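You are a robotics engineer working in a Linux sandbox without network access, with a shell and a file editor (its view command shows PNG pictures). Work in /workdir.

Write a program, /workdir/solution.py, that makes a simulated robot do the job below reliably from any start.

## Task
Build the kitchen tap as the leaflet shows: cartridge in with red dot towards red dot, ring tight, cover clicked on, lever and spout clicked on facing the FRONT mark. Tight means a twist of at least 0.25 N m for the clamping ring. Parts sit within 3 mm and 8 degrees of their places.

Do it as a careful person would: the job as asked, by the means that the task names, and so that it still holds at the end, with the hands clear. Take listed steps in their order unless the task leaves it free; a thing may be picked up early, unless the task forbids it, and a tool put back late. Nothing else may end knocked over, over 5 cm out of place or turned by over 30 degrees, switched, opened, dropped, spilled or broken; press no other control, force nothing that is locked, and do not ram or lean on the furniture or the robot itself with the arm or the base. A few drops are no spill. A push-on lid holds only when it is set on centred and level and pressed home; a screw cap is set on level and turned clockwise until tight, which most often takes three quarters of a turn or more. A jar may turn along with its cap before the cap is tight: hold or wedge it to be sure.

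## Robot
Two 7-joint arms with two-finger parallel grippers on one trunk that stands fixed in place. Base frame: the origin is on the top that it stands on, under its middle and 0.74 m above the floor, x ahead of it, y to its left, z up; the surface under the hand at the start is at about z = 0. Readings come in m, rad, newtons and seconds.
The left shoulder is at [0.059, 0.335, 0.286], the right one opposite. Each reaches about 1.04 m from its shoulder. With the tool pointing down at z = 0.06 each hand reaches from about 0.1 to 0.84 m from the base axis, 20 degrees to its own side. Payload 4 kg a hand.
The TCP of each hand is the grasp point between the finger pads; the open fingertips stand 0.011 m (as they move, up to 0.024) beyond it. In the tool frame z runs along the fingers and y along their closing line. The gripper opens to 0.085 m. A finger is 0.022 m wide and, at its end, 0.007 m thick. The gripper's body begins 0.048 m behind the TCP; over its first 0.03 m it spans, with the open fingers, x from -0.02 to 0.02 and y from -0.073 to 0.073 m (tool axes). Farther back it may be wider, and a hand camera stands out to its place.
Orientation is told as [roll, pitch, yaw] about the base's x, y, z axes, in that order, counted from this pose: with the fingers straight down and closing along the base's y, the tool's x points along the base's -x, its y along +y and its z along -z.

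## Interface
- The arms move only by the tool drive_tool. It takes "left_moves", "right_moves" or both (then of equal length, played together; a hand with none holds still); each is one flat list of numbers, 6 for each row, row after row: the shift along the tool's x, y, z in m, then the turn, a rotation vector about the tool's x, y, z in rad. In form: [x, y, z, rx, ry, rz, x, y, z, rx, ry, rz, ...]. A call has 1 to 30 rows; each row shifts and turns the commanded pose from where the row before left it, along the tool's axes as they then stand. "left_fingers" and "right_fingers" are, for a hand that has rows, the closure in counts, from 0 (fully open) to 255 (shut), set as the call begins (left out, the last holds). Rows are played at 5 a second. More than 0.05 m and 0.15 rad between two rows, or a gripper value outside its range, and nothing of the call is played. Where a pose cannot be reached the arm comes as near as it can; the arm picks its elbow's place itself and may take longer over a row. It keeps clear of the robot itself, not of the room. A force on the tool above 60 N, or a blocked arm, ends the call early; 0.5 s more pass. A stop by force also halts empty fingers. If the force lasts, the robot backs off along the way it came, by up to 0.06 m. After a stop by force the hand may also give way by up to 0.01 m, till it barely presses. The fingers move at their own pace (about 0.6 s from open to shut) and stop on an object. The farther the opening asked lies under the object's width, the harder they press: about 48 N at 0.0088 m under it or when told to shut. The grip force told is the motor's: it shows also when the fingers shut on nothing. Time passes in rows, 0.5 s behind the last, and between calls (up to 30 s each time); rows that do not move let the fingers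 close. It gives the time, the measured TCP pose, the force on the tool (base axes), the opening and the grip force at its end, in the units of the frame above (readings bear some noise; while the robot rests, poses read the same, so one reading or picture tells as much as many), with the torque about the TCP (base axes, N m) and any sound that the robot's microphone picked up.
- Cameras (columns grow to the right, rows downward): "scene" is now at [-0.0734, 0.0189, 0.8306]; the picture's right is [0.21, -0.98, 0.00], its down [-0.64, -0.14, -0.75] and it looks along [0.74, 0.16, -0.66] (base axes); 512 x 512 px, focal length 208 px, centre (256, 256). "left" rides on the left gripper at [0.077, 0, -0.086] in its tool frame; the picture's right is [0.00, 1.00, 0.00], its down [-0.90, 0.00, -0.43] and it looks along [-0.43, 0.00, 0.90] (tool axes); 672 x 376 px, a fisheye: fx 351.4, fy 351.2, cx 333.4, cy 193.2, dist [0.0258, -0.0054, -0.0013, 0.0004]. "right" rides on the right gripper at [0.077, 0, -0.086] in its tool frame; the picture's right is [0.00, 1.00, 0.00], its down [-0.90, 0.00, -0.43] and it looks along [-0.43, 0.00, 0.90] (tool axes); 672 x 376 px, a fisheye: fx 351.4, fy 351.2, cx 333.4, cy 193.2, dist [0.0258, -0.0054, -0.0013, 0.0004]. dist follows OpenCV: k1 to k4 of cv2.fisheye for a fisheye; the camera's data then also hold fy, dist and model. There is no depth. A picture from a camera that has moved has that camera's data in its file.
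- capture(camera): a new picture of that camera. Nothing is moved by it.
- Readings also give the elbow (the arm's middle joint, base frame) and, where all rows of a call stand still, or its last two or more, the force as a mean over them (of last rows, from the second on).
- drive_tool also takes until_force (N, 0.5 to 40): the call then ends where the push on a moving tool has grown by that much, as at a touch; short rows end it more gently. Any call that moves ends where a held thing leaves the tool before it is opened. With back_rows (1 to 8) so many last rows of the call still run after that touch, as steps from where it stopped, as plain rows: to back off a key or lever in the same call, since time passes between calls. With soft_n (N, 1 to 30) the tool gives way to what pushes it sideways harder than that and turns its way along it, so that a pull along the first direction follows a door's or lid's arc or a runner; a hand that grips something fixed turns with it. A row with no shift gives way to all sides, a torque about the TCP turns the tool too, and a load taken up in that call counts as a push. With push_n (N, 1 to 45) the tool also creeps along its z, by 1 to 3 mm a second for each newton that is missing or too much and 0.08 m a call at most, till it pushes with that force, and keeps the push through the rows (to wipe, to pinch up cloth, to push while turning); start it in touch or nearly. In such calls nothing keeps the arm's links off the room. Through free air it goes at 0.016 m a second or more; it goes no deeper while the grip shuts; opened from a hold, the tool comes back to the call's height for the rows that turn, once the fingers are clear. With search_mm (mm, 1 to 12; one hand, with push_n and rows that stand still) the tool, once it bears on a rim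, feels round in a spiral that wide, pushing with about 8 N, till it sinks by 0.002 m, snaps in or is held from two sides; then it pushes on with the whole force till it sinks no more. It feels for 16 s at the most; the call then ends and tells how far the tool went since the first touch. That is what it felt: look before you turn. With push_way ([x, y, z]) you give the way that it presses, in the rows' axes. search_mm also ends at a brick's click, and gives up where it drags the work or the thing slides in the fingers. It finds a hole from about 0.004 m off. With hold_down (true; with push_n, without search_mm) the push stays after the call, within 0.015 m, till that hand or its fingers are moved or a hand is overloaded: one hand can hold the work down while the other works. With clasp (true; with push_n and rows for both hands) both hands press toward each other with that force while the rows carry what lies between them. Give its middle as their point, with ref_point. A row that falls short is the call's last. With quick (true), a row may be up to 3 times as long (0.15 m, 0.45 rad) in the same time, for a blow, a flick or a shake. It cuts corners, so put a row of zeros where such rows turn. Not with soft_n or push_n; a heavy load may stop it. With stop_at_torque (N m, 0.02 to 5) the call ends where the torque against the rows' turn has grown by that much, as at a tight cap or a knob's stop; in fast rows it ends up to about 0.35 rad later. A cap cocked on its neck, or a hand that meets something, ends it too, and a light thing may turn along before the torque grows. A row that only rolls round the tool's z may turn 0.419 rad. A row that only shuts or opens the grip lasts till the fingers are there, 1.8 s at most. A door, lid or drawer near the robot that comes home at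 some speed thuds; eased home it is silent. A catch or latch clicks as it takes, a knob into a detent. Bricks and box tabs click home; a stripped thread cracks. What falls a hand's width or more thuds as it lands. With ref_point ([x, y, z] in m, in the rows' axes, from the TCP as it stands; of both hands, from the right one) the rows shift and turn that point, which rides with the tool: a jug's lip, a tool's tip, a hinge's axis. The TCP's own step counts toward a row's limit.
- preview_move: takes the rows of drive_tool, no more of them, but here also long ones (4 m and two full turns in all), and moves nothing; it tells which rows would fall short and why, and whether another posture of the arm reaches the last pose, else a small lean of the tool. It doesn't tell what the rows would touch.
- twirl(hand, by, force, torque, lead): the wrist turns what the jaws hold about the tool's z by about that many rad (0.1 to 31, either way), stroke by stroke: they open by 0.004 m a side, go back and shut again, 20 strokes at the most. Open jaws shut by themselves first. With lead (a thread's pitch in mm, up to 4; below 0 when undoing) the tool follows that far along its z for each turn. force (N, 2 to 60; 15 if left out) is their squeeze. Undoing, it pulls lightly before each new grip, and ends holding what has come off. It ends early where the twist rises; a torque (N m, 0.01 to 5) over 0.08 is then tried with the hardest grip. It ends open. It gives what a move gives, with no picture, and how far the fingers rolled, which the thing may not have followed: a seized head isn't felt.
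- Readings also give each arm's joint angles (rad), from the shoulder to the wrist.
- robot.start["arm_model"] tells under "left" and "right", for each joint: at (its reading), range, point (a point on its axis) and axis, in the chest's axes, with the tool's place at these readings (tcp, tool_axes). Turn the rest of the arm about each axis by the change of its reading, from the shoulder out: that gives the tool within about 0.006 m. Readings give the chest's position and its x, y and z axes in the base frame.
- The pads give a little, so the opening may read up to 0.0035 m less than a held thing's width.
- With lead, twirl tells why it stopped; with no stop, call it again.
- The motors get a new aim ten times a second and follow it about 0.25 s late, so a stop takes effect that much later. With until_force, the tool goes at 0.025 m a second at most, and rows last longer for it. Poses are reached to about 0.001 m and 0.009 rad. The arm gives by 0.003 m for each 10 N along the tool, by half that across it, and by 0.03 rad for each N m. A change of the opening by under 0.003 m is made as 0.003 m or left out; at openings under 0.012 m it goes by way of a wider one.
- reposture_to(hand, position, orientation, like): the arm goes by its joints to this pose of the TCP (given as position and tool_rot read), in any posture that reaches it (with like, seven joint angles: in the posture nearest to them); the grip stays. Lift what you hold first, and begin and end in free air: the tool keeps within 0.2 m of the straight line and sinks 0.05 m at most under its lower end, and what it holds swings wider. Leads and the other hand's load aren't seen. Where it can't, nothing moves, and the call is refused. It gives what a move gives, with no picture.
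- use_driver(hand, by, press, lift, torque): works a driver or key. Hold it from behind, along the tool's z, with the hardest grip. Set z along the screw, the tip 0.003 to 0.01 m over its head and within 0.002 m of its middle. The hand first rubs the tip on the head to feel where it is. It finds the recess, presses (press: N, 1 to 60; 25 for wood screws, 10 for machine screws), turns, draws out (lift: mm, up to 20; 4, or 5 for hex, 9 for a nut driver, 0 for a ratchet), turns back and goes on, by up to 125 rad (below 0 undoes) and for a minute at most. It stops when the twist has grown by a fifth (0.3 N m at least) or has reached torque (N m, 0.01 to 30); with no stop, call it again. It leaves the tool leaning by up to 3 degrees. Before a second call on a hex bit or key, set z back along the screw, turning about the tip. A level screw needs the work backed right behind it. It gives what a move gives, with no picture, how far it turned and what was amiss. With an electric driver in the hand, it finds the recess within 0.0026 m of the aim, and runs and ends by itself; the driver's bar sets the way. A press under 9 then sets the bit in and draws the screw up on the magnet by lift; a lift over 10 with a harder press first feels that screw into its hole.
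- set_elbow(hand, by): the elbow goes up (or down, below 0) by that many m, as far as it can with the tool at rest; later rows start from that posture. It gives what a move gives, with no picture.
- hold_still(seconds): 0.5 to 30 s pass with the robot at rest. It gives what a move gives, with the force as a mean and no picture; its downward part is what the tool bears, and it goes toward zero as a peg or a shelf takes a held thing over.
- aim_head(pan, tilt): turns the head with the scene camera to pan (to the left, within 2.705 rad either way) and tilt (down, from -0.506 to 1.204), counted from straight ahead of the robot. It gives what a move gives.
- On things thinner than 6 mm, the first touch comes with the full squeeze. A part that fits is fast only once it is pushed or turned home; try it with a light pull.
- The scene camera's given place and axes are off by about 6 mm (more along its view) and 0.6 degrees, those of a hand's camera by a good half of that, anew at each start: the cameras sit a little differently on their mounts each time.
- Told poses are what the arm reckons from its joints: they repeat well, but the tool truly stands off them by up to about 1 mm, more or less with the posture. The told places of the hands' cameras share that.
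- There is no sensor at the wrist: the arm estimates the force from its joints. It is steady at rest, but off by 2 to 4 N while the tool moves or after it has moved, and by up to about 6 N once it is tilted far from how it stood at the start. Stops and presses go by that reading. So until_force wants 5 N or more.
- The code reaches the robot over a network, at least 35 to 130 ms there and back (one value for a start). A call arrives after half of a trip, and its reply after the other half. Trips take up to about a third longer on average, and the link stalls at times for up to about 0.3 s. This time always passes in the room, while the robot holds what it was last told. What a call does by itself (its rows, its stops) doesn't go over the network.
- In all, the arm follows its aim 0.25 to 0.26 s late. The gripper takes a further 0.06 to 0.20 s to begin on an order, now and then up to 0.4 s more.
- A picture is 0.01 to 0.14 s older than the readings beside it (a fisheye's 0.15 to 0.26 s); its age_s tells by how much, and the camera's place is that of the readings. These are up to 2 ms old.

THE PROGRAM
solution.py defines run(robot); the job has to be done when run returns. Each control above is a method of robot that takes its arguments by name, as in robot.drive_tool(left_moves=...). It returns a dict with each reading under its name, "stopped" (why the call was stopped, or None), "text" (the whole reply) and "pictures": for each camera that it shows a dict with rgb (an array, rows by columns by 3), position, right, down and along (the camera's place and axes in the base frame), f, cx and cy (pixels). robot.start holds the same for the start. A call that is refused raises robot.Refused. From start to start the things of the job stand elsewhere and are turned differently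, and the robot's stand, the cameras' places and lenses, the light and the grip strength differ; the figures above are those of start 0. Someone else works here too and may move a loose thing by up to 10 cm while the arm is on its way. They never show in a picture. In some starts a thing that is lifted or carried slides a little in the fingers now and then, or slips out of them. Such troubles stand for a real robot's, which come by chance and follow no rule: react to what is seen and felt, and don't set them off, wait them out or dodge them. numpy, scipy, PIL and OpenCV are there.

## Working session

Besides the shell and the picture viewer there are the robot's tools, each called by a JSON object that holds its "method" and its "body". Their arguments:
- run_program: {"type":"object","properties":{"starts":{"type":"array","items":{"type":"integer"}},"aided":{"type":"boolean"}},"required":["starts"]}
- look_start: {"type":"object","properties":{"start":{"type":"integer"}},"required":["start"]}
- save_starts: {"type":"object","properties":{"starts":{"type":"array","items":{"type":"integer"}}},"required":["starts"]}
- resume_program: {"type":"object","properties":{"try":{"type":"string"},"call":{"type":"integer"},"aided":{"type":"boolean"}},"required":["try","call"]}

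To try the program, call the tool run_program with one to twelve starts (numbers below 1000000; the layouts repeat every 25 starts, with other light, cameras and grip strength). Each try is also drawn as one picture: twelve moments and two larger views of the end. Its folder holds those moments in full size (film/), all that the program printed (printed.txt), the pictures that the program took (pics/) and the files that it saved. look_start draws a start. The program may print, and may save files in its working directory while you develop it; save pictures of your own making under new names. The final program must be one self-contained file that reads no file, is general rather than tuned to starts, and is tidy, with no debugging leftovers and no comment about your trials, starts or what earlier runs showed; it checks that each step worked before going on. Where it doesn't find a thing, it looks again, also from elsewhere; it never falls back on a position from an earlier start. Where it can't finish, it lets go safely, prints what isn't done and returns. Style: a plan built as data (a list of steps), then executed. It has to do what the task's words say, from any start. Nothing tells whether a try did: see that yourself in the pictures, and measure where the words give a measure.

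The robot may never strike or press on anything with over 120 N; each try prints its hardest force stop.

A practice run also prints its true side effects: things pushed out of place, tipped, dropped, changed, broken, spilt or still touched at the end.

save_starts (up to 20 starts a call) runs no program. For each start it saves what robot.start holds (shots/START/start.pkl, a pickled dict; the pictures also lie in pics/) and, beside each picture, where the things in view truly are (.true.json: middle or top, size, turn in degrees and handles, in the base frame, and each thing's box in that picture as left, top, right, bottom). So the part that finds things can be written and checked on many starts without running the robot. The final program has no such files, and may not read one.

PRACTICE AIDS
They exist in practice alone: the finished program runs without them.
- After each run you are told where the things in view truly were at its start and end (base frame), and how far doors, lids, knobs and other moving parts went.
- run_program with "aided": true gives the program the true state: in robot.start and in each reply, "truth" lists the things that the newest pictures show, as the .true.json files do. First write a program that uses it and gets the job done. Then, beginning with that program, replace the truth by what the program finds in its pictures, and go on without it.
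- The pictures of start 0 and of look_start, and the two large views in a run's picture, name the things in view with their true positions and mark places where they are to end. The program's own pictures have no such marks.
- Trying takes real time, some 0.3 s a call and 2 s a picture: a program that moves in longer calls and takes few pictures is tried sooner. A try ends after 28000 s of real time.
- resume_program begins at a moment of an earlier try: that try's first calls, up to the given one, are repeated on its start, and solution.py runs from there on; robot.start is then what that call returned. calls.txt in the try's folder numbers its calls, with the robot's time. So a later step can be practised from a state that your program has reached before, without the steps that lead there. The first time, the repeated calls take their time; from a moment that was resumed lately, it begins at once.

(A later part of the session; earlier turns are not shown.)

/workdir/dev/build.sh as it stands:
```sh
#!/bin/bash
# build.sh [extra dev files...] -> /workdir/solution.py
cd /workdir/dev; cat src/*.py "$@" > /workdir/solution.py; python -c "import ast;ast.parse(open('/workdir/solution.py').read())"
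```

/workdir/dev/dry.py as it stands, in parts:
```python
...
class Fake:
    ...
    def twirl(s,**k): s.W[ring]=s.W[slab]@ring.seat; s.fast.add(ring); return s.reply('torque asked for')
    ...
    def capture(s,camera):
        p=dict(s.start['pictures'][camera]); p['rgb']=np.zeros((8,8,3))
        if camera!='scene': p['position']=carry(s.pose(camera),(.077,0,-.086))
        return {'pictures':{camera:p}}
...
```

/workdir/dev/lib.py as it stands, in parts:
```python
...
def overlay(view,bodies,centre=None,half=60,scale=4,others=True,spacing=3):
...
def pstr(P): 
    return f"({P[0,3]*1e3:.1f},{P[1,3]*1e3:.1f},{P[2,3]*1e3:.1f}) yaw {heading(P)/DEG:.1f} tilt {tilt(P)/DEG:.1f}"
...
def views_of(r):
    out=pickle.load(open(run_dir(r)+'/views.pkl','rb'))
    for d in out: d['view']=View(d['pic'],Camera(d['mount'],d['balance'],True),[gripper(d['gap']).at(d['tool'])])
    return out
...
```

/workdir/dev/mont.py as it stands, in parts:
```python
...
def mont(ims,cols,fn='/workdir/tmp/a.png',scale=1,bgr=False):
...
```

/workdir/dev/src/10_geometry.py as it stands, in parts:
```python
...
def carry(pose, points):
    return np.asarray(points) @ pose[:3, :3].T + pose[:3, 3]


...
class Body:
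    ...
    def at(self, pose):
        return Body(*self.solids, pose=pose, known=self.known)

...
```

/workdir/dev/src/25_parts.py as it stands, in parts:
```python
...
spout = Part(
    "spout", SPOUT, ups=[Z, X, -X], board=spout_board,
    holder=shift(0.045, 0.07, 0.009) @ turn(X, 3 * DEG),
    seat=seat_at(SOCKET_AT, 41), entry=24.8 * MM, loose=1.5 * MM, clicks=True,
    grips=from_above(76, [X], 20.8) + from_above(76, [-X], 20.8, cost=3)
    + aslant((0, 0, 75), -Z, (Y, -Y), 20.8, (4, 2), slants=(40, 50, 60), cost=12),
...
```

View /workdir/runs/022_start52/film.png

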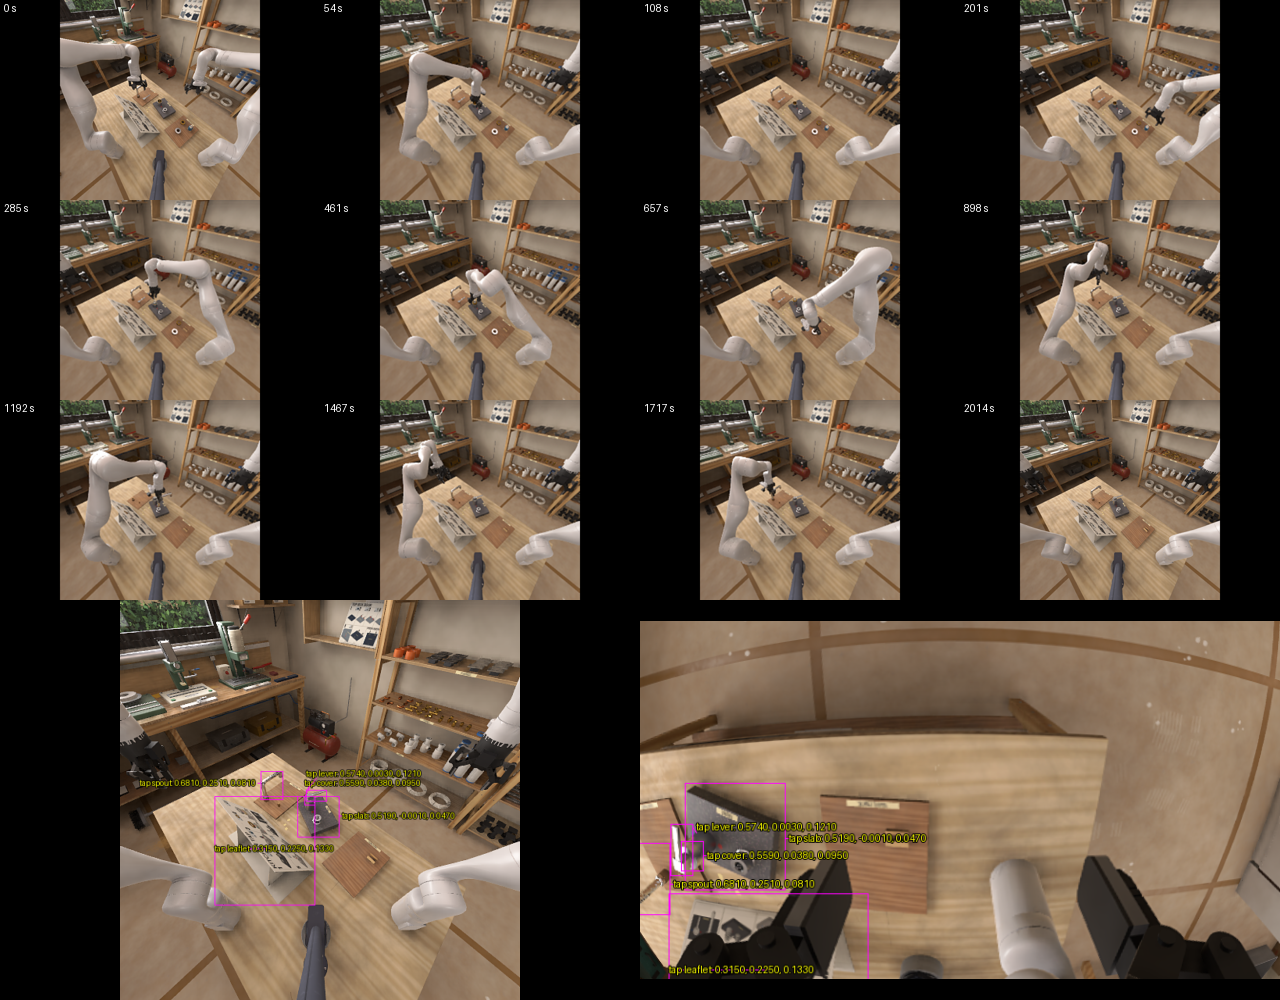

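```bash
cd /workdir; sed -n 18,110p runs/022_start55/log.txt | cut -c1-190; sed -n '184,222p' runs/022_start52/calls.txt | cut -c1-260
```

```text
[237s c92]   seat [-0.7 -0.2 -0.6 -0.0 0.1 -0.1] h 60.5
[248s c103] hold [-0.4 -0.0 -0.0 0.1 0.1 -0.0] support 0.48
[248s c103]   seat [-0.0 -0.2 -0.3 -0.0 0.0 0.0] h 43.4
[276s c114]   bear 10 search_mm [-3.3 -2.7  7.4] [0.5 1.3 15.1 -0.3 -0.6 -0.8]
[278s c115]   bear 2 [-2.8 -0.5  0.8] [0.5 1.3 15.0 -0.4 -0.5 -0.4]
[279s c117] hold [-0.0 0.4 -0.0 -0.2 0.0 -0.1] support 0.43
[279s c117] entered cartridge [0.6 0.7 15.1 -0.6 -0.5 -0.2] [-3.2 -0.4  0.8]
[282s c118]   bear 12 soft_n [-2.1 -1.8 10.3] [1.0 0.8 12.9 -0.2 -0.7 -0.2]
[284s c119]   bear 20 soft_n [-5.8 -1.4 16.6] [1.8 0.2 0.6 -0.4 -1.0 -0.2]
[286s c120]   bear 27 soft_n [-4.6 -1.5 26.8] [1.9 0.5 0.4 0.2 -1.2 -0.2]
[288s c121]   bear 1 [2.2 4.5 0.5] [1.6 -0.4 0.2 0.2 -1.1 -0.1]
[304s c130] cand cartridge 4.1s 0.52 (517.5,3.4,53.6) y-50.8 t0.3
[304s c130] seen cartridge [0.2 -0.4 0.1 -0.3 -0.2 -0.7]
[324s c136] cand clamping ring 2.6s 0.58 (347.4,-164.9,8.2) y-0.0 t0.2
[345s c152] took clamping ring right gap 46.0 lean 1 hover-fit [-0.0 -0.0 -0.3 0.2 0.0 0.0] 12 holds
[346s c153]   ! drive_tool stopped in row 4 (right hand): the held thing left the tool; the commanded pose is now the measured one []
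[346s c153] SETBACK the clamping ring slipped out of the fingers
[368s c163] cand clamping ring 5.1s 0.62 (348.0,-164.8,9.1) y-0.0 t0.2
[386s c169] cand clamping ring 2.6s 0.57 (348.1,-165.2,8.6) y-0.1 t0.6
[406s c185] took clamping ring right gap 46.0 lean 1 hover-fit [-0.1 -0.1 -0.3 0.2 0.0 0.0] 12 holds
[416s c191] hold [-0.3 0.1 0.2 0.0 -0.0 0.0] support 0.45
[416s c191]   seat [0.2 -0.1 -0.9 -0.1 -0.1 0.1] h 60.7
[428s c202] hold [-0.6 0.4 3.0 -0.0 0.0 0.0] support 0.43
[450s c208] side view True
[450s c208] remeasured [-0.2 0.1 0.2 0.0 0.0 0.2]
[450s c208]   seat [0.2 -0.1 0.3 -0.0 -0.1 0.0] h 12.8
[467s c219]   bear 2 [ 3.  -2.3  2.7] [0.4 0.1 5.0 -0.1 -0.0 -0.0]
[469s c221] hold [0.3 -0.2 0.0 0.0 0.1 0.0] support 0.44
[469s c221] entered clamping ring [0.0 0.3 5.0 -0.0 0.0 -0.0] [ 3.2 -2.2  2.7]
[471s c222]   bear 6 soft_n [ 2.6 -2.7  4.4] [0.0 0.3 5.0 -0.0 0.0 -0.0]
[472s c223]   bear 1 [ 3.4 -1.9  1.3] [0.0 0.3 5.0 -0.0 0.0 -0.0]
[566s c242]   ! twirl the force on the tool passed its limit at 60 N (the readings are from after the stop); the commanded pose is n []
[578s c251]   ! twirl the jaws are shut, and hold nothing []
[588s c260]   ! twirl the jaws are shut, and hold nothing []
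[588s c260] SETBACK the clamping ring is not tight yet
[608s c269] cand clamping ring 2.6s
[630s c278] cand slab 5.5s 0.50 (499.7,15.7,-0.4) y-46.0 t0.3
[630s c278] cand clamping ring 4.1s 0.38 (550.5,-7.7,86.9) y-46.0 t0.5
[654s c284] cand clamping ring 2.9s 0.46 (550.6,-7.7,86.0) y-46.0 t0.7
[654s c284] seen clamping ring [-0.1 -0.1 0.8 0.9 -0.2 0.1]
[676s c300] took clamping ring right gap 46.0 lean 1 hover-fit [0.0 -0.0 0.1 0.1 0.1 0.0] 12 holds
[679s c302]   bear 6 soft_n [ 0.9 -2.6  5.6] [-0.2 0.2 0.9 -0.1 -0.1 -0.1]
[680s c303]   bear 1 [ 2.8 -0.9 -0.3] [-0.1 0.2 0.9 -0.1 -0.2 -0.1]
[705s c313]   ! twirl the twist at the wrist rose to the torque asked for []
[719s c321] cand clamping ring 2.5s 0.44 (550.5,-7.9,85.6) y-46.1 t0.3
[719s c321] seen clamping ring [-0.1 -0.0 0.3 0.4 -0.1 -0.0]
[739s c328] cand cover 2.6s 0.37 (269.0,-126.6,8.1) y0.0 t0.5
[760s c344] took cover right gap 52.0 lean 1 hover-fit [-0.1 0.0 0.3 -0.2 0.0 0.0] 12 holds
[770s c350] hold [-0.2 -0.1 -0.0 -0.1 -0.0 0.0] support 0.51
[770s c350]   seat [-0.0 -0.2 -0.4 -0.1 -0.1 0.1] h 60.3
[782s c361] hold [0.0 0.1 0.1 -0.1 0.0 -0.0] support 0.56
[782s c361]   seat [0.0 0.0 -0.1 -0.0 -0.1 0.0] h 19.3
[795s c372]   bear 2 [ 0.3 -0.9  1.2] [0.0 -0.4 1.9 -0.1 0.2 -0.1]
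[797s c374] hold [0.0 0.2 0.1 -0.1 -0.0 -0.0] support 0.52
[797s c374] entered cover [0.2 -0.3 1.8 0.0 0.0 -0.1] [ 0.3 -1.1  1.1]
[806s c380]   bear 12 soft_n [ 0.7 -2.1 11.8] tips 104.4
[808s c381]   ! drive_tool None ['heard: snap']
[808s c381]   bear 20 soft_n [-0.9 -3.4 20. ] tips 103.5
[810s c382]   bear 1 [ 1.3 -1.2  0.6] tips 103.8
[828s c390] cand cover 3.3s 0.67 (550.4,-7.8,85.6) y-46.1 t0.2 0.23 (576.0,30.2,56.0) y38.5 t89.4
[828s c390] seen cover [0.0 -0.1 0.2 -0.1 0.0 -0.1]
[856s c399] cand lever 6.9s 0.48 (587.2,210.8,17.9) y52.9 t2.6 0.25 (663.3,155.6,12.9) y-133.3 t12.3
[883s c415] took lever left gap 26.0 lean 2 hover-fit [-0.2 -0.8 0.1 -0.6 -0.0 -0.1] 4 holds
[891s c420] hold [1.3 -0.4 0.1 0.0 -0.0 0.1] support 0.45
[908s c424] side view True
[908s c424] remeasured [0.2 -0.1 -0.2 -0.0 -0.9 0.0]
[908s c424]   seat [-0.2 1.2 1.0 -0.0 -0.0 0.2] h 59.0
[924s c435] hold [-0.0 0.0 0.0 -0.0 0.1 0.2] support 0.50
[924s c435]   seat [0.0 0.1 0.1 -0.0 -0.1 0.0] h 20.7
[937s c446]   bear 2 [-2.7  1.2  1. ] [0.4 -0.5 2.8 -0.2 -0.0 -0.0]
[939s c448] hold [-0.0 -0.2 0.0 -0.0 0.1 -0.0] support 0.60
[939s c448] entered lever [0.3 -0.4 2.8 -0.1 -0.0 0.0] [-2.6  1.1  1.1]
[947s c454]   bear 12 soft_n [-2.9  1.6 12.1] tips 132.2
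[949s c455]   ! drive_tool None ['heard: snap']
[949s c455]   bear 20 soft_n [-2.   1.9 18.4] tips 131.2
[952s c456]   bear 1 [-1.4  0.6  1. ] tips 133.2
[972s c464] cand lever 7.4s 0.48 (551.2,-7.2,109.1) y-47.6 t0.3 0.28 (546.5,33.0,35.4) y-46.2 t9.3
[972s c464] seen lever [0.3 -0.5 -0.7 0.0 -0.3 -1.9]
[997s c470] cand spout 4.2s 0.55 (629.5,292.2,9.3) y52.4 t3.0
[1024s c486] took spout left gap 20.8 lean 3 hover-fit [-0.2 0.1 -0.0 -0.0 0.0 -0.2] 8 holds
[1031s c490] hold [0.9 -0.1 7.1 -0.0 0.1 -0.0] support 0.13
[1049s c494] side view True
[1049s c494] SETBACK it is not clear how the spout sits in the hand
[1056s c495]   bear 1 [-0.1  0.3 -0.9] [0.2 0.8 53.6 0.0 -0.2 0.1]
[1062s c499] hold [-0.5 0.2 -0.0 0.1 -0.0 -0.0] support 0.14
[1098s c517] cand spout 4.0s 0.44 (629.2,290.8,14.8) y54.5 t4.9
[1126s c533] took spout left gap 20.8 lean 4 hover-fit [1.5 0.6 -0.1 -0.1 1.3 -1.9] 8 holds
[1132s c537] hold [2.8 -0.3 0.0 0.1 0.2 0.0] support 0.14
[1151s c541] side view True
[1151s c541] SETBACK it is not clear how the spout sits in the hand
[1158s c542]   bear 1 [ 0.4  1.2 -0.7] [-0.3 3.4 59.8 0.2 -0.0 0.1]
[1164s c546] hold [-0.4 0.4 -0.0 0.0 0.1 0.0] support 0.14
[1171s c550]   ! drive_tool stopped in row 11 (left hand): the force on the tool changed by as much as was asked; the commanded pose now l []
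184 385.1 s drive_tool
185 386.1 s drive_tool
186 387.2 s hold_still
187 388.1 s drive_tool
188 389.2 s hold_still
189 390.1 s drive_tool
190 391.2 s hold_still
191 392.0 s drive_tool
192 393.1 s hold_still
193 394.0 s drive_tool
194 461.1 s twirl
195 462.3 s hold_still
196 464.8 s drive_tool
197 465.9 s hold_still
198 466.8 s drive_tool
199 467.9 s hold_still
200 468.7 s drive_tool
201 469.8 s hold_still
202 470.7 s drive_tool
203 489.1 s twirl
204 490.2 s hold_still
205 493.2 s drive_tool
206 494.4 s hold_still
207 495.2 s drive_tool
208 496.3 s hold_still
209 497.1 s drive_tool
210 498.3 s hold_still
211 499.2 s drive_tool
212 501.3 s twirl
213 502.4 s hold_still
214 503.3 s drive_tool
215 504.4 s hold_still
216 505.3 s drive_tool
217 506.4 s hold_still
218 507.2 s drive_tool
219 508.4 s hold_still
220 509.2 s drive_tool
221 511.4 s twirl
222 512.6 s drive_tool
```

```bash
cd /workdir; cat dev/mont.py; cat > tmp/v.py <<'E'
exec(open('/workdir/dev/lib.py').read())
V=views_of('022_start52')
ims=[]
for d in V:
    if 436<=d['call']<=448:
        print(d['call'],d['side'],d['by'],d['load'] and d['load'][0])
        if d['load']: held=spout.shape.at(d['tool']@d['load'][1])
        if d['call']>436: ims.append(overlay(d['view'],[held],scale=1))
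mont(ims,2)
E
python tmp/v.py
```

```text
import pickle,sys,cv2,numpy as np
def mont(ims,cols,fn='/workdir/tmp/a.png',scale=1,bgr=False):
    ims=[cv2.resize(np.ascontiguousarray(i),None,fx=scale,fy=scale,interpolation=cv2.INTER_CUBIC) if scale!=1 else i for i in ims]
    h=max(i.shape[0] for i in ims); w=max(i.shape[1] for i in ims)
    rows=-(-len(ims)//cols); out=np.zeros((rows*h,cols*w,3),np.uint8)
    for k,i in enumerate(ims):
        if i.ndim==2: i=np.dstack([i]*3)
        out[k//cols*h:k//cols*h+i.shape[0],k%cols*w:k%cols*w+i.shape[1]]=i
    cv2.imwrite(fn,out if bgr else out[...,::-1])
438 left g/take spout
444 left g/aim spout
447 right <genexpr>/view_from None
```

View /workdir/tmp/a.png

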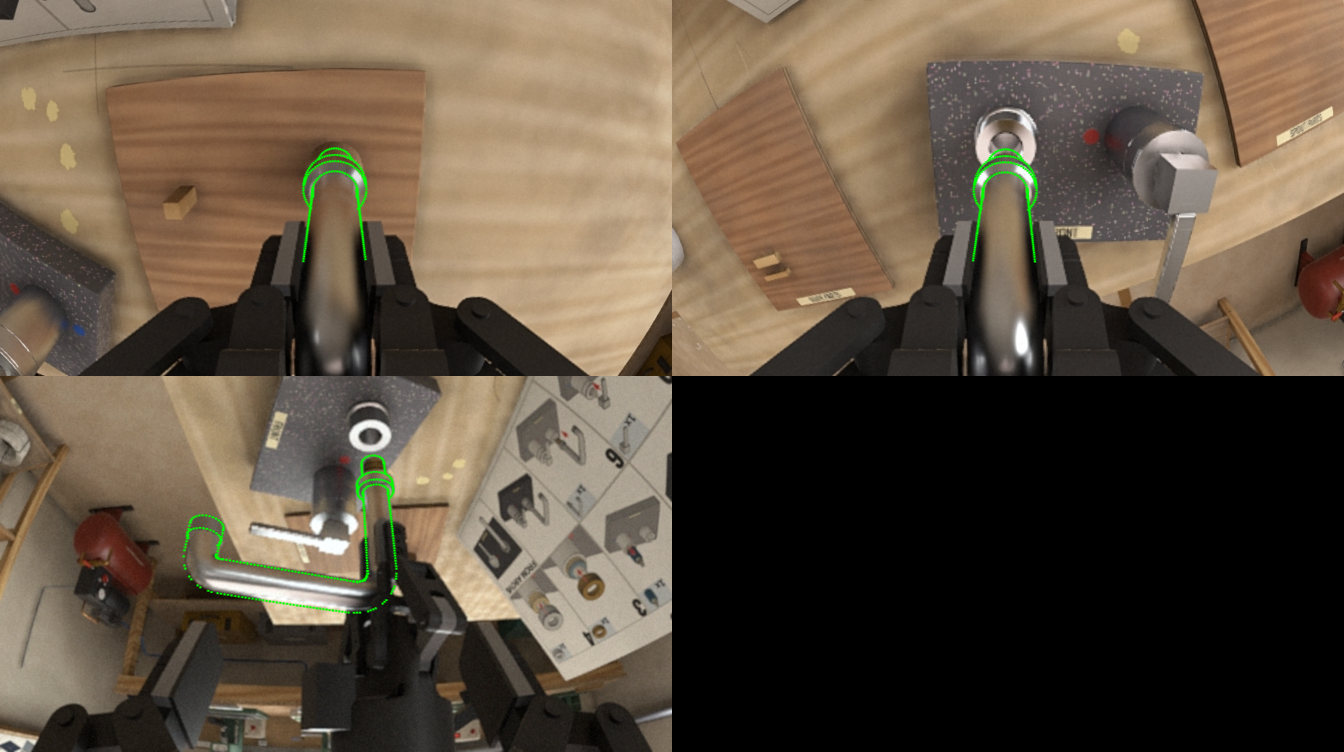

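```bash
cd /workdir; ls runs/022_start52 runs/022_start52/film | head -40; grep -n "twirl" runs/021*/log.txt runs/022*/log.txt | cut -c1-200; grep -n twirl runs/021*/calls.txt runs/022*/calls.txt
```

```text
runs/022_start52:
calls.txt
film
film.png
log.txt
pics
printed.txt
solution.py
views.pkl

runs/022_start52/film:
00_0s.png
01_54s.png
02_108s.png
03_201s.png
04_285s.png
05_461s.png
06_657s.png
07_898s.png
08_1192s.png
09_1467s.png
10_1717s.png
11_2014s.png
runs/021_start30/log.txt:43:[513s c201]   ! twirl the twist at the wrist rose to the torque asked for []
runs/022_start51/log.txt:43:[490s c199]   ! twirl the twist at the wrist rose to the torque asked for []
runs/022_start52/log.txt:43:[489s c203]   ! twirl the grip shut on nothing []
runs/022_start52/log.txt:44:[501s c212]   ! twirl the jaws are shut, and hold nothing []
runs/022_start52/log.txt:45:[511s c221]   ! twirl the jaws are shut, and hold nothing []
runs/022_start52/log.txt:55:[624s c267]   ! twirl the twist at the wrist rose to the torque asked for []
runs/022_start55/log.txt:49:[566s c242]   ! twirl the force on the tool passed its limit at 60 N (the readings are from after the stop); the commanded pose is n []
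runs/022_start55/log.txt:50:[578s c251]   ! twirl the jaws are shut, and hold nothing []
runs/022_start55/log.txt:51:[588s c260]   ! twirl the jaws are shut, and hold nothing []
runs/022_start55/log.txt:61:[705s c313]   ! twirl the twist at the wrist rose to the torque asked for []
runs/022_start59/log.txt:43:[494s c201]   ! twirl the twist at the wrist rose to the torque asked for []
runs/021_start30/calls.txt:192:192 476.3 s twirl
runs/021_start30/calls.txt:201:201 513.3 s twirl
runs/022_start51/calls.txt:190:190 443.9 s twirl
runs/022_start51/calls.txt:199:199 489.6 s twirl
runs/022_start52/calls.txt:194:194 461.1 s twirl
runs/022_start52/calls.txt:203:203 489.1 s twirl
runs/022_start52/calls.txt:212:212 501.3 s twirl
runs/022_start52/calls.txt:221:221 511.4 s twirl
runs/022_start52/calls.txt:267:267 623.8 s twirl
runs/022_start55/calls.txt:233:233 546.8 s twirl
runs/022_start55/calls.txt:242:242 566.5 s twirl
runs/022_start55/calls.txt:251:251 578.5 s twirl
runs/022_start55/calls.txt:260:260 588.1 s twirl
runs/022_start55/calls.txt:313:313 704.7 s twirl
runs/022_start59/calls.txt:192:192 458.4 s twirl
runs/022_start59/calls.txt:201:201 494.0 s twirl
```

```bash
cd /workdir
cat > dev/exp1.py <<'E'

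def run(robot):
    np.set_printoptions(precision=2,suppress=True,linewidth=170)
    r=robot.start
    def show(r,tag): print(tag,f"{r['t']:.1f}",np.array(r['right_position'])*1e3,np.array(r['right_tool_rot']),'q',np.array(r['right_joint angles']),'F',np.array(r['right_ft_force']),'T',np.array(r['right_ft_torque']),f"gap {r['right_finger_gap']*1e3:.1f}",r.get('stopped'))
    show(r,'start')
    for k in range(8):
        r=robot.twirl(hand='right',by=3,force=25,torque=.4,lead=1.5); show(r,'tw')
        if k==0: print(r['text'])
        if 'torque' in str(r['stopped']): break
E
dev/build.sh exp1.py; python - <<'E'
import pickle,numpy as np
s=pickle.load(open('/workdir/shots/2/start.pkl','rb')); print(np.round(s['arm_model']['right']['range'],2))
E
```

```text
[[-3.05  3.05]
 [-2.2   2.2 ]
 [-3.05  3.05]
 [ 0.03  2.53]
 [-3.05  3.05]
 [-2.04  2.04]
 [-3.05  3.05]]
```

{"method": "resume_program", "body": {"try": "022_start52", "call": 193, "aided": true}}

```text
start 52: the program ran to its end; ended at 546 s after 7 calls; force stops 0; side effects: none; picture: runs/023_start52/film.png
truly, at the start (base frame, m): tap slab middle [0.492, -0.009, 0.047], turned 36.0 degrees; tap cartridge middle [0.277, -0.248, 0.052], turned 41.0 degrees; clamping ring middle [0.34, -0.193, 0.016], turned 41.0 degrees; tap cover middle [0.254, -0.143, 0.018], turned 61.0 degrees; tap lever middle [0.615, 0.189, 0.029], turned 50.0 degrees; tap spout middle [0.681, 0.251, 0.08], turned 50.0 degrees; tap leaflet middle [0.315, 0.225, 0.133], turned 44.0 degrees; spout parts board middle [0.656, 0.213, 0.018], turned 50.0 degrees; valve parts board middle [0.272, -0.179, 0.009], turned 41.0 degrees
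truly, at the end (base frame, m): tap slab middle [0.492, -0.009, 0.047], turned 36.0 degrees; tap cartridge middle [0.522, 0.037, 0.087], turned 36.0 degrees; clamping ring middle [0.522, 0.037, 0.093], turned 10.0 degrees; tap cover middle [0.254, -0.143, 0.018], turned 61.0 degrees; tap lever middle [0.615, 0.189, 0.029], turned 50.0 degrees; tap spout middle [0.681, 0.251, 0.08], turned 50.0 degrees; spout parts board middle [0.656, 0.213, 0.018], turned 50.0 degrees; tap leaflet middle [0.315, 0.225, 0.133], turned 44.0 degrees; valve parts board middle [0.272, -0.179, 0.009], turned 41.0 degrees
start 394.0 [521.4  37.6 115.4] [-0.   -0.01 -1.98] q [ 0.38  0.93 -0.63  1.19  0.53  1.19  0.15] F [ 1.  -1.4  0. ] T [0.24 0.11 0.09] gap 57.5 None
tw 403.4 [521.4  37.8 114.2] [0.   0.01 1.3 ] q [ 0.83  0.85  0.32  1.22 -0.26  1.13 -2.34] F [ 1.1 -0.5  1.3] T [0.18 0.01 0.09] gap 67.6 None
t: 403.4
left_position: [0.36, 0.48, 0.4197]
left_tool_rot: [0.004, -0.002, -2.356]
left_ft_force: [-0.2, -0.8, 0.3]
left_mean force: [-0.1, -0.76, 0.35]
left_ft_torque: [0.17, -0.05, -0.06]
left_finger_gap: 0.0853
left_finger_force: 0.1
left_joint angles: [-1.564, 0.38, -1.599, 1.417, 0.38, 1.723, -0.763]
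left_elbow: [0.0489, 0.4801, 0.6789]
right_position: [0.5214, 0.0378, 0.1142]
right_tool_rot: [0.004, 0.007, 1.297]
right_ft_force: [1.1, -0.5, 1.3]
right_mean force: [1.0, -0.54, 1.25]
right_ft_torque: [0.18, 0.01, 0.09]
right_finger_gap: 0.0676
right_finger_force: 0.1
right_joint angles: [0.829, 0.848, 0.319, 1.215, -0.262, 1.127, -2.342]
right_elbow: [0.2781, -0.0999, 0.5628]
chest position: [-0.0, 0.0001, 0.2858]
chest axes: [[1.0, 0.0, 0.0], [0.0, 1.0, 0.0], [0.0, 0.0, 1.0]]
head pan, tilt: [0.002, 0.848]
fingers rolled: 3.002
strokes: 2
tw 428.6 [521.6  37.9 113.7] [0.02 0.01 1.44] q [ 0.82  0.86  0.32  1.2  -0.26  1.15 -2.2 ] F [ 0.2 -1.5 -0.6] T [ 0.29 -0.09  0.03] gap 68.0 None
tw 454.2 [521.8  37.7 113. ] [0.03 0.01 1.58] q [ 0.81  0.86  0.3   1.18 -0.26  1.16 -2.06] F [ 0.7 -0.9 -0.5] T [0.23 0.01 0.01] gap 68.0 None
tw 479.8 [522.4  37.1 112.1] [0.05 0.   1.72] q [ 0.79  0.87  0.28  1.16 -0.25  1.19 -1.92] F [ 0.6 -1.4 -0.2] T [ 0.27 -0.06  0.14] gap 68.0 None
tw 497.4 [522.2  37.6 111.5] [0.04 0.04 0.81] q [ 0.88  0.9   0.5   1.17 -0.44  1.22 -2.72] F [0.2 0.1 0.2] T [-0.04 -0.08  0.02] gap 68.5 None
tw 522.9 [522.3  37.3 111.3] [0.06 0.03 0.95] q [ 0.86  0.9   0.47  1.17 -0.43  1.22 -2.58] F [ 1.2 -1.3 -0.1] T [0.15 0.03 0.18] gap 67.6 None
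tw 546.1 [522.4  37.5 111.9] [-0.01 -0.06  3.05] q [ 0.63  0.87 -0.03  1.16 -0.03  1.16 -0.73] F [ 0.7 -1.2  0.9] T [0.27 0.07 0.2 ] gap 67.6 the twist at the wrist rose to the torque asked for
```

```bash
cd /workdir; cat > dev/exp1.py <<'E'

def run(robot):
    np.set_printoptions(precision=2,suppress=True,linewidth=170)
    r=robot.start
    def show(r,tag): print(tag,f"{r['t']:.1f}",np.array(r['right_position'])*1e3,np.array(r['right_tool_rot']),'q',np.array(r['right_joint angles']),'F',np.array(r['right_ft_force']),'T',np.array(r['right_ft_torque']),f"gap {r['right_finger_gap']*1e3:.1f}",r.get('stopped'))
    show(r,'start'); print(r['text'][-200:])
    r=robot.capture(camera='right'); print([(x['name'],x['centre'],x['yaw']) for x in r['truth'] if 'slab' in x['name'] or 'ring' in x['name']])
E
dev/build.sh exp1.py
```

```text
(no output)
```

{"method": "resume_program", "body": {"try": "022_start52", "call": 194, "aided": true}}

```text
start 52: the program ran to its end; ended at 461 s after 1 calls; force stops 0; side effects: none; picture: runs/024_start52/film.png
truly, at the start (base frame, m): tap slab middle [0.492, -0.009, 0.047], turned 36.0 degrees; tap cartridge middle [0.277, -0.248, 0.052], turned 41.0 degrees; clamping ring middle [0.34, -0.193, 0.016], turned 41.0 degrees; tap cover middle [0.254, -0.143, 0.018], turned 61.0 degrees; tap lever middle [0.615, 0.189, 0.029], turned 50.0 degrees; tap spout middle [0.681, 0.251, 0.08], turned 50.0 degrees; tap leaflet middle [0.315, 0.225, 0.133], turned 44.0 degrees; spout parts board middle [0.656, 0.213, 0.018], turned 50.0 degrees; valve parts board middle [0.272, -0.179, 0.009], turned 41.0 degrees
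truly, at the end (base frame, m): tap slab middle [0.492, -0.009, 0.047], turned 36.0 degrees; tap cartridge middle [0.522, 0.037, 0.088], turned 36.0 degrees; clamping ring middle [0.522, 0.037, 0.094], turned 166.0 degrees; tap cover middle [0.254, -0.143, 0.018], turned 61.0 degrees; tap lever middle [0.615, 0.189, 0.029], turned 50.0 degrees; tap spout middle [0.681, 0.251, 0.08], turned 50.0 degrees; spout parts board middle [0.656, 0.213, 0.018], turned 50.0 degrees; tap leaflet middle [0.315, 0.225, 0.133], turned 44.0 degrees; valve parts board middle [0.272, -0.179, 0.009], turned 41.0 degrees
start 461.1 [521.5  38.2 110.9] [-0.    0.01  0.63] q [ 0.95  0.89  0.57  1.22 -0.47  1.17 -2.88] F [ 0.1 -1.7  0.7] T [ 0.24 -0.07  0.09] gap 67.6 None
elbow: [0.2569, -0.0659, 0.5477]
chest position: [-0.0, 0.0001, 0.2858]
chest axes: [[1.0, 0.0, 0.0], [0.0, 1.0, 0.0], [0.0, 0.0, 1.0]]
head pan, tilt: [0.002, 0.848]
fingers rolled: 16.232
strokes: 6
[('tap slab', [0.492, -0.009, 0.047], 36.0), ('clamping ring', [0.522, 0.037, 0.094], 166.0)]
```

{"method": "resume_program", "body": {"try": "022_start52", "call": 202, "aided": true}}

```text
start 52: the program ran to its end; ended at 471 s after 1 calls; force stops 0; side effects: none; picture: runs/025_start52/film.png
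truly, at the start (base frame, m): tap slab middle [0.492, -0.009, 0.047], turned 36.0 degrees; tap cartridge middle [0.277, -0.248, 0.052], turned 41.0 degrees; clamping ring middle [0.34, -0.193, 0.016], turned 41.0 degrees; tap cover middle [0.254, -0.143, 0.018], turned 61.0 degrees; tap lever middle [0.615, 0.189, 0.029], turned 50.0 degrees; tap spout middle [0.681, 0.251, 0.08], turned 50.0 degrees; tap leaflet middle [0.315, 0.225, 0.133], turned 44.0 degrees; spout parts board middle [0.656, 0.213, 0.018], turned 50.0 degrees; valve parts board middle [0.272, -0.179, 0.009], turned 41.0 degrees
truly, at the end (base frame, m): tap slab middle [0.492, -0.009, 0.047], turned 36.0 degrees; tap cartridge middle [0.522, 0.037, 0.088], turned 36.0 degrees; clamping ring middle [0.522, 0.037, 0.094], turned 166.0 degrees; tap lever middle [0.615, 0.189, 0.029], turned 50.0 degrees; tap spout middle [0.681, 0.251, 0.08], turned 50.0 degrees; spout parts board middle [0.656, 0.213, 0.018], turned 50.0 degrees; tap leaflet middle [0.315, 0.225, 0.133], turned 44.0 degrees; valve parts board middle [0.272, -0.179, 0.009], turned 41.0 degrees
start 470.7 [521.7  38.3 111.7] [-0.    0.    0.02] q [ 1.21  1.45  1.86  1.24 -1.54  1.88 -3.06] F [ 0.1 -0.3  0.4] T [0.04 0.   0.02] gap 67.6 None
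ad)
right joints allow a turn about the tool's z of: [0.0, -6.109]
chest position: [-0.0, 0.0001, 0.2858]
chest axes: [[1.0, 0.0, 0.0], [0.0, 1.0, 0.0], [0.0, 0.0, 1.0]]
head pan, tilt: [0.002, 0.848]
[('tap slab', [0.492, -0.009, 0.047], 36.0), ('clamping ring', [0.522, 0.037, 0.094], 166.0)]
```

{"method": "resume_program", "body": {"try": "022_start52", "call": 203, "aided": true}}

```text
start 52: the program ran to its end; ended at 489 s after 1 calls; force stops 0; side effects: none; picture: runs/026_start52/film.png
truly, at the start (base frame, m): tap slab middle [0.492, -0.009, 0.047], turned 36.0 degrees; tap cartridge middle [0.277, -0.248, 0.052], turned 41.0 degrees; clamping ring middle [0.34, -0.193, 0.016], turned 41.0 degrees; tap cover middle [0.254, -0.143, 0.018], turned 61.0 degrees; tap lever middle [0.615, 0.189, 0.029], turned 50.0 degrees; tap spout middle [0.681, 0.251, 0.08], turned 50.0 degrees; tap leaflet middle [0.315, 0.225, 0.133], turned 44.0 degrees; spout parts board middle [0.656, 0.213, 0.018], turned 50.0 degrees; valve parts board middle [0.272, -0.179, 0.009], turned 41.0 degrees
truly, at the end (base frame, m): tap slab middle [0.512, -0.003, 0.047], turned 26.0 degrees; tap cartridge middle [0.549, 0.038, 0.088], turned 27.0 degrees; clamping ring middle [0.549, 0.038, 0.094], turned 154.0 degrees; tap cover middle [0.254, -0.143, 0.018], turned 61.0 degrees; tap lever middle [0.615, 0.189, 0.029], turned 50.0 degrees; tap spout middle [0.681, 0.251, 0.08], turned 50.0 degrees; spout parts board middle [0.656, 0.213, 0.018], turned 50.0 degrees; tap leaflet middle [0.315, 0.225, 0.133], turned 44.0 degrees; valve parts board middle [0.272, -0.179, 0.009], turned 41.0 degrees
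start 489.1 [511.1  40.6 105.8] [-0.   -0.02 -3.12] q [ 1.23  1.23  1.47  1.26 -1.22  1.6   0.04] F [ 1.2 -1.4  0.5] T [0.21 0.17 0.16] gap 0.0 the grip shut on nothing
]
chest position: [-0.0, 0.0001, 0.2858]
chest axes: [[1.0, 0.0, 0.0], [0.0, 1.0, 0.0], [0.0, 0.0, 1.0]]
head pan, tilt: [0.002, 0.848]
fingers rolled: 0.0
strokes: 0
stopped: the grip shut on nothing
[('tap slab', [0.512, -0.003, 0.047], 26.0), ('clamping ring', [0.549, 0.038, 0.094], 154.0)]
```

```bash
cd /workdir; grep -A40 "took spout" runs/022_start51/log.txt | cut -c1-200 | head -60; tail -n 22 runs/022_start55/log.txt | cut -c1-200
cat > tmp/v.py <<'E'
exec(open('/workdir/dev/lib.py').read())
for r in ('022_start51','022_start55','022_start52','022_start59'):
  V=views_of(r); n=0
  for d in V:
    if d['load'] and d['load'][0]=='spout' and n<6:
        n+=1; held=d['tool']@d['load'][1]; x=d['truth']['tap spout']
        mid=carry(held,(0,-.062,.072))
        print(r,d['call'],d['side'],d['by'],'believed',mid*1e3,'true',np.array(x['centre'])*1e3,x['yaw'],x['tilt'],pstr(held))
E
python tmp/v.py
```

```text
[820s c374] took spout left gap 20.7 lean 3 hover-fit [-0.2 -0.2 -0.1 -0.0 -0.3 0.1] 8 holds
[827s c378] hold [-0.9 -0.2 0.0 -0.2 -0.0 0.0] support 0.11
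[836s c382] side view True
[836s c382] SETBACK it is not clear how the spout sits in the hand
[842s c383]   bear 1 [-0.1  3.6 -3.5] [-0.0 -0.1 59.3 0.2 -0.2 -0.1]
[849s c387] hold [0.6 -0.3 8.4 -0.1 0.2 0.0] support 0.14
[859s c396]   ! drive_tool stopped in row 11 (left hand): the force on the tool changed by as much as was asked; the commanded pose now l []
[884s c405] cand spout 5.4s 0.27 (611.7,272.4,-1.4) y-48.1 t3.3 0.24 (610.2,270.2,-1.5) y-4.0 t2.0
[909s c414] cand spout 8.9s 0.27 (611.3,270.7,-0.9) y128.6 t0.9 0.26 (613.4,271.3,-0.3) y-39.9 t3.9
[931s c420] cand spout 5.3s 0.26 (611.2,269.9,-1.4) y-43.9 t1.1 0.25 (611.3,270.9,-1.4) y131.0 t0.4
[952s c426] cand spout 5.0s 0.23 (613.5,271.5,-0.9) y-39.7 t4.4 0.22 (568.9,292.3,25.4) y97.0 t92.7
[977s c435] cand spout 8.5s
[1020s c445] cand spout 7.3s
[1051s c452] cand spout 6.0s 0.27 (567.7,291.2,20.3) y107.3 t84.8 0.24 (566.6,286.8,14.5) y-78.2 t88.7
[1070s c458] cand spout 4.3s
[1090s c464] cand spout 5.1s
[1120s c475] cand spout 9.1s 0.34 (512.1,364.8,-8.4) y-45.7 t4.0 0.28 (568.0,290.3,21.3) y98.7 t92.3
[1140s c481] cand spout 4.6s
[1159s c487] cand spout 4.9s 0.23 (568.9,291.8,24.9) y97.1 t92.7
[1184s c496] cand spout 8.8s 0.21 (447.6,66.8,38.8) y-59.3 t4.3 0.20 (569.9,291.9,23.3) y98.5 t93.3
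[1206s c502] cand spout 4.7s
[1226s c508] cand spout 4.9s 0.22 (569.0,291.7,25.1) y97.0 t92.7
[1251s c517] cand spout 9.1s
[1251s c517] SETBACK the spout is nowhere to be seen
[1290s c526] cand spout 9.1s 0.26 (691.8,183.9,-6.1) y-58.3 t4.1 0.24 (611.9,270.5,-2.2) y132.3 t1.0
[1313s c532] cand spout 4.6s
[1335s c538] cand spout 5.2s 0.30 (609.5,269.6,-1.5) y-44.2 t3.4 0.26 (612.0,270.8,-2.0) y130.4 t1.2
[1360s c547] cand spout 8.2s
[1402s c557] cand spout 7.0s
[1434s c567] cand spout 9.1s 0.24 (612.1,271.5,-1.6) y132.1 t1.4 0.24 (609.0,271.0,-1.0) y-75.7 t3.9
[1456s c573] cand spout 5.4s 0.24 (612.1,271.3,-2.3) y130.9 t1.9 0.23 (568.8,291.9,24.3) y96.6 t92.0
[1477s c579] cand spout 5.1s 0.27 (612.8,270.8,-1.4) y131.3 t2.4 0.23 (611.5,271.7,-1.6) y-41.0 t2.0
[1504s c590] cand spout 8.1s 0.29 (611.7,272.3,-0.4) y136.7 t2.2
[1526s c596] cand spout 4.6s 0.26 (610.3,270.8,2.4) y43.2 t4.0 0.24 (612.8,270.9,-1.9) y130.5 t2.2
[1550s c605] cand spout 8.3s
[1164s c546] hold [-0.4 0.4 -0.0 0.0 0.1 0.0] support 0.14
[1171s c550]   ! drive_tool stopped in row 11 (left hand): the force on the tool changed by as much as was asked; the commanded pose now l []
[1196s c559] cand spout 4.3s 0.30 (628.9,288.4,13.4) y52.2 t1.9
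[1220s c568] cand spout 7.5s
[1257s c577] cand spout 7.8s 0.21 (401.7,35.4,13.0) y131.3 t1.8
[1278s c583] cand spout 4.9s 0.25 (404.1,35.3,8.4) y133.8 t3.9
[1311s c593] cand spout 7.5s
[1345s c604] cand spout 7.0s 0.27 (628.3,292.6,20.0) y52.3 t7.8
[1365s c610] cand spout 4.3s
[1390s c619] cand spout 6.9s 0.39 (628.6,293.2,19.9) y52.0 t8.2
[1411s c625] cand spout 4.2s
[1435s c634] cand spout 7.4s 0.32 (626.5,293.8,22.4) y52.3 t8.8
[1456s c640] cand spout 4.2s 0.29 (629.9,293.9,14.3) y52.7 t3.4
[1456s c640] SETBACK the spout is nowhere to be seen
[1481s c649] cand spout 8.1s
[1518s c658] cand spout 8.2s
[1560s c668] cand spout 6.5s
[1588s c678] cand spout 5.5s 0.61 (627.7,292.3,20.0) y52.4 t8.1
[1616s c684] cand spout 4.2s
[1648s c693] cand spout 6.1s 0.26 (627.6,294.1,21.4) y52.0 t8.7
[1673s c699] cand spout 4.0s
[1705s c708] cand spout 7.1s
022_start51 374 left g/take believed [655.44 222.95  77.19] true [655. 222.  81.] 42.0 3 (612.0,271.9,8.3) yaw 42.0 tilt 2.8
022_start51 378 left g/aim believed [400.98  35.71 172.63] true [400.  36. 176.] -58.0 0 (454.0,67.8,100.6) yaw -58.4 tilt 0.3
022_start51 387 left put_away/set_down believed [658.66 223.41 136.15] true [658. 225. 136.] 42.0 7 (614.1,271.8,67.6) yaw 42.0 tilt 3.1
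022_start55 486 left g/take believed [680.2  252.11  77.64] true [681. 251.  81.] 52.0 3 (628.0,292.6,9.4) yaw 52.3 tilt 3.3
022_start55 490 left g/aim believed [437.43  22.42 174.08] true [437.  24. 173.] -46.0 2 (481.6,65.4,101.8) yaw -45.6 tilt 0.3
022_start55 499 left put_away/set_down believed [683.05 250.06 138.19] true [683. 249. 144.] 52.0 6 (631.1,290.5,69.7) yaw 52.4 tilt 3.1
022_start55 533 left g/take believed [682.11 250.91  81.74] true [682. 250.  87.] 52.0 6 (629.0,291.8,14.5) yaw 52.7 tilt 4.2
022_start55 537 left g/aim believed [437.61  22.08 173.15] true [437.  24. 176.] -46.0 4 (482.0,65.2,101.0) yaw -45.6 tilt 0.2
022_start55 546 left put_away/set_down believed [682.52 249.92 138.01] true [683. 248. 140.] 52.0 8 (630.2,290.1,69.6) yaw 52.5 tilt 3.2
022_start52 438 left g/take believed [680.18 249.96  77.94] true [680. 251.  81.] 51.0 3 (629.9,292.3,9.3) yaw 49.8 tilt 3.0
022_start52 444 left g/aim believed [491.53 -57.78 173.03] true [492. -57. 175.] 24.0 0 (466.6,-1.0,101.1) yaw 23.6 tilt 0.1
022_start52 455 left put_away/set_down believed [681.59 248.9  136.94] true [681. 250. 140.] 51.0 3 (631.0,290.8,68.2) yaw 50.3 tilt 3.0
022_start52 489 left g/take believed [682.38 250.39  79.28] true [682. 251.  81.] 51.0 3 (630.9,291.4,10.7) yaw 51.2 tilt 3.1
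022_start52 495 left g/aim believed [491.69 -58.19 172.49] true [491. -58. 174.] 23.0 0 (466.9,-1.6,100.3) yaw 23.5 tilt 0.2
022_start52 506 left put_away/set_down believed [681.66 248.71 137.41] true [681. 249. 139.] 50.0 3 (631.3,290.6,68.6) yaw 50.2 tilt 2.9
022_start59 373 left g/take believed [698.49 256.71  78.16] true [699. 258.  80.] 41.0 3 (655.6,306.8,9.7) yaw 40.9 tilt 3.2
022_start59 377 left g/aim believed [586.12 -16.74 174.04] true [587. -17. 176.] 132.0 0 (539.9,-58.6,102.4) yaw 132.2 tilt 0.3
022_start59 386 left put_away/set_down believed [699.23 256.49 138.51] true [700. 257. 141.] 40.0 2 (656.9,306.3,69.6) yaw 39.8 tilt 2.8
022_start59 420 left g/take believed [699.25 256.37  78.93] true [700. 257.  81.] 41.0 3 (657.4,306.8,10.1) yaw 40.2 tilt 2.9
022_start59 424 left g/aim believed [586.25 -16.76 173.83] true [587. -16. 176.] 132.0 0 (539.8,-58.0,102.0) yaw 131.8 tilt 0.2
022_start59 433 left put_away/set_down believed [700.03 257.01 138.98] true [701. 258. 141.] 41.0 3 (657.6,306.8,70.0) yaw 40.0 tilt 2.8
```

```bash
cd /workdir; cat > tmp/v.py <<'E'
exec(open('/workdir/dev/lib.py').read())
V=views_of('022_start51'); ims=[]
for d in V:
    if d['call'] in (402,405,408,411,414,423,426,449,452):
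        ims.append(overlay(d['view'],[],np.array([.625,.235,.02]),half=110,scale=2))
print(len(ims),[d['call'] for d in V if 395<d['call']<460])
mont(ims,3)
E
python tmp/v.py
```

```text
9 [402, 405, 408, 411, 414, 417, 420, 423, 426, 429, 432, 435, 439, 442, 445, 449, 452, 455, 458]
```

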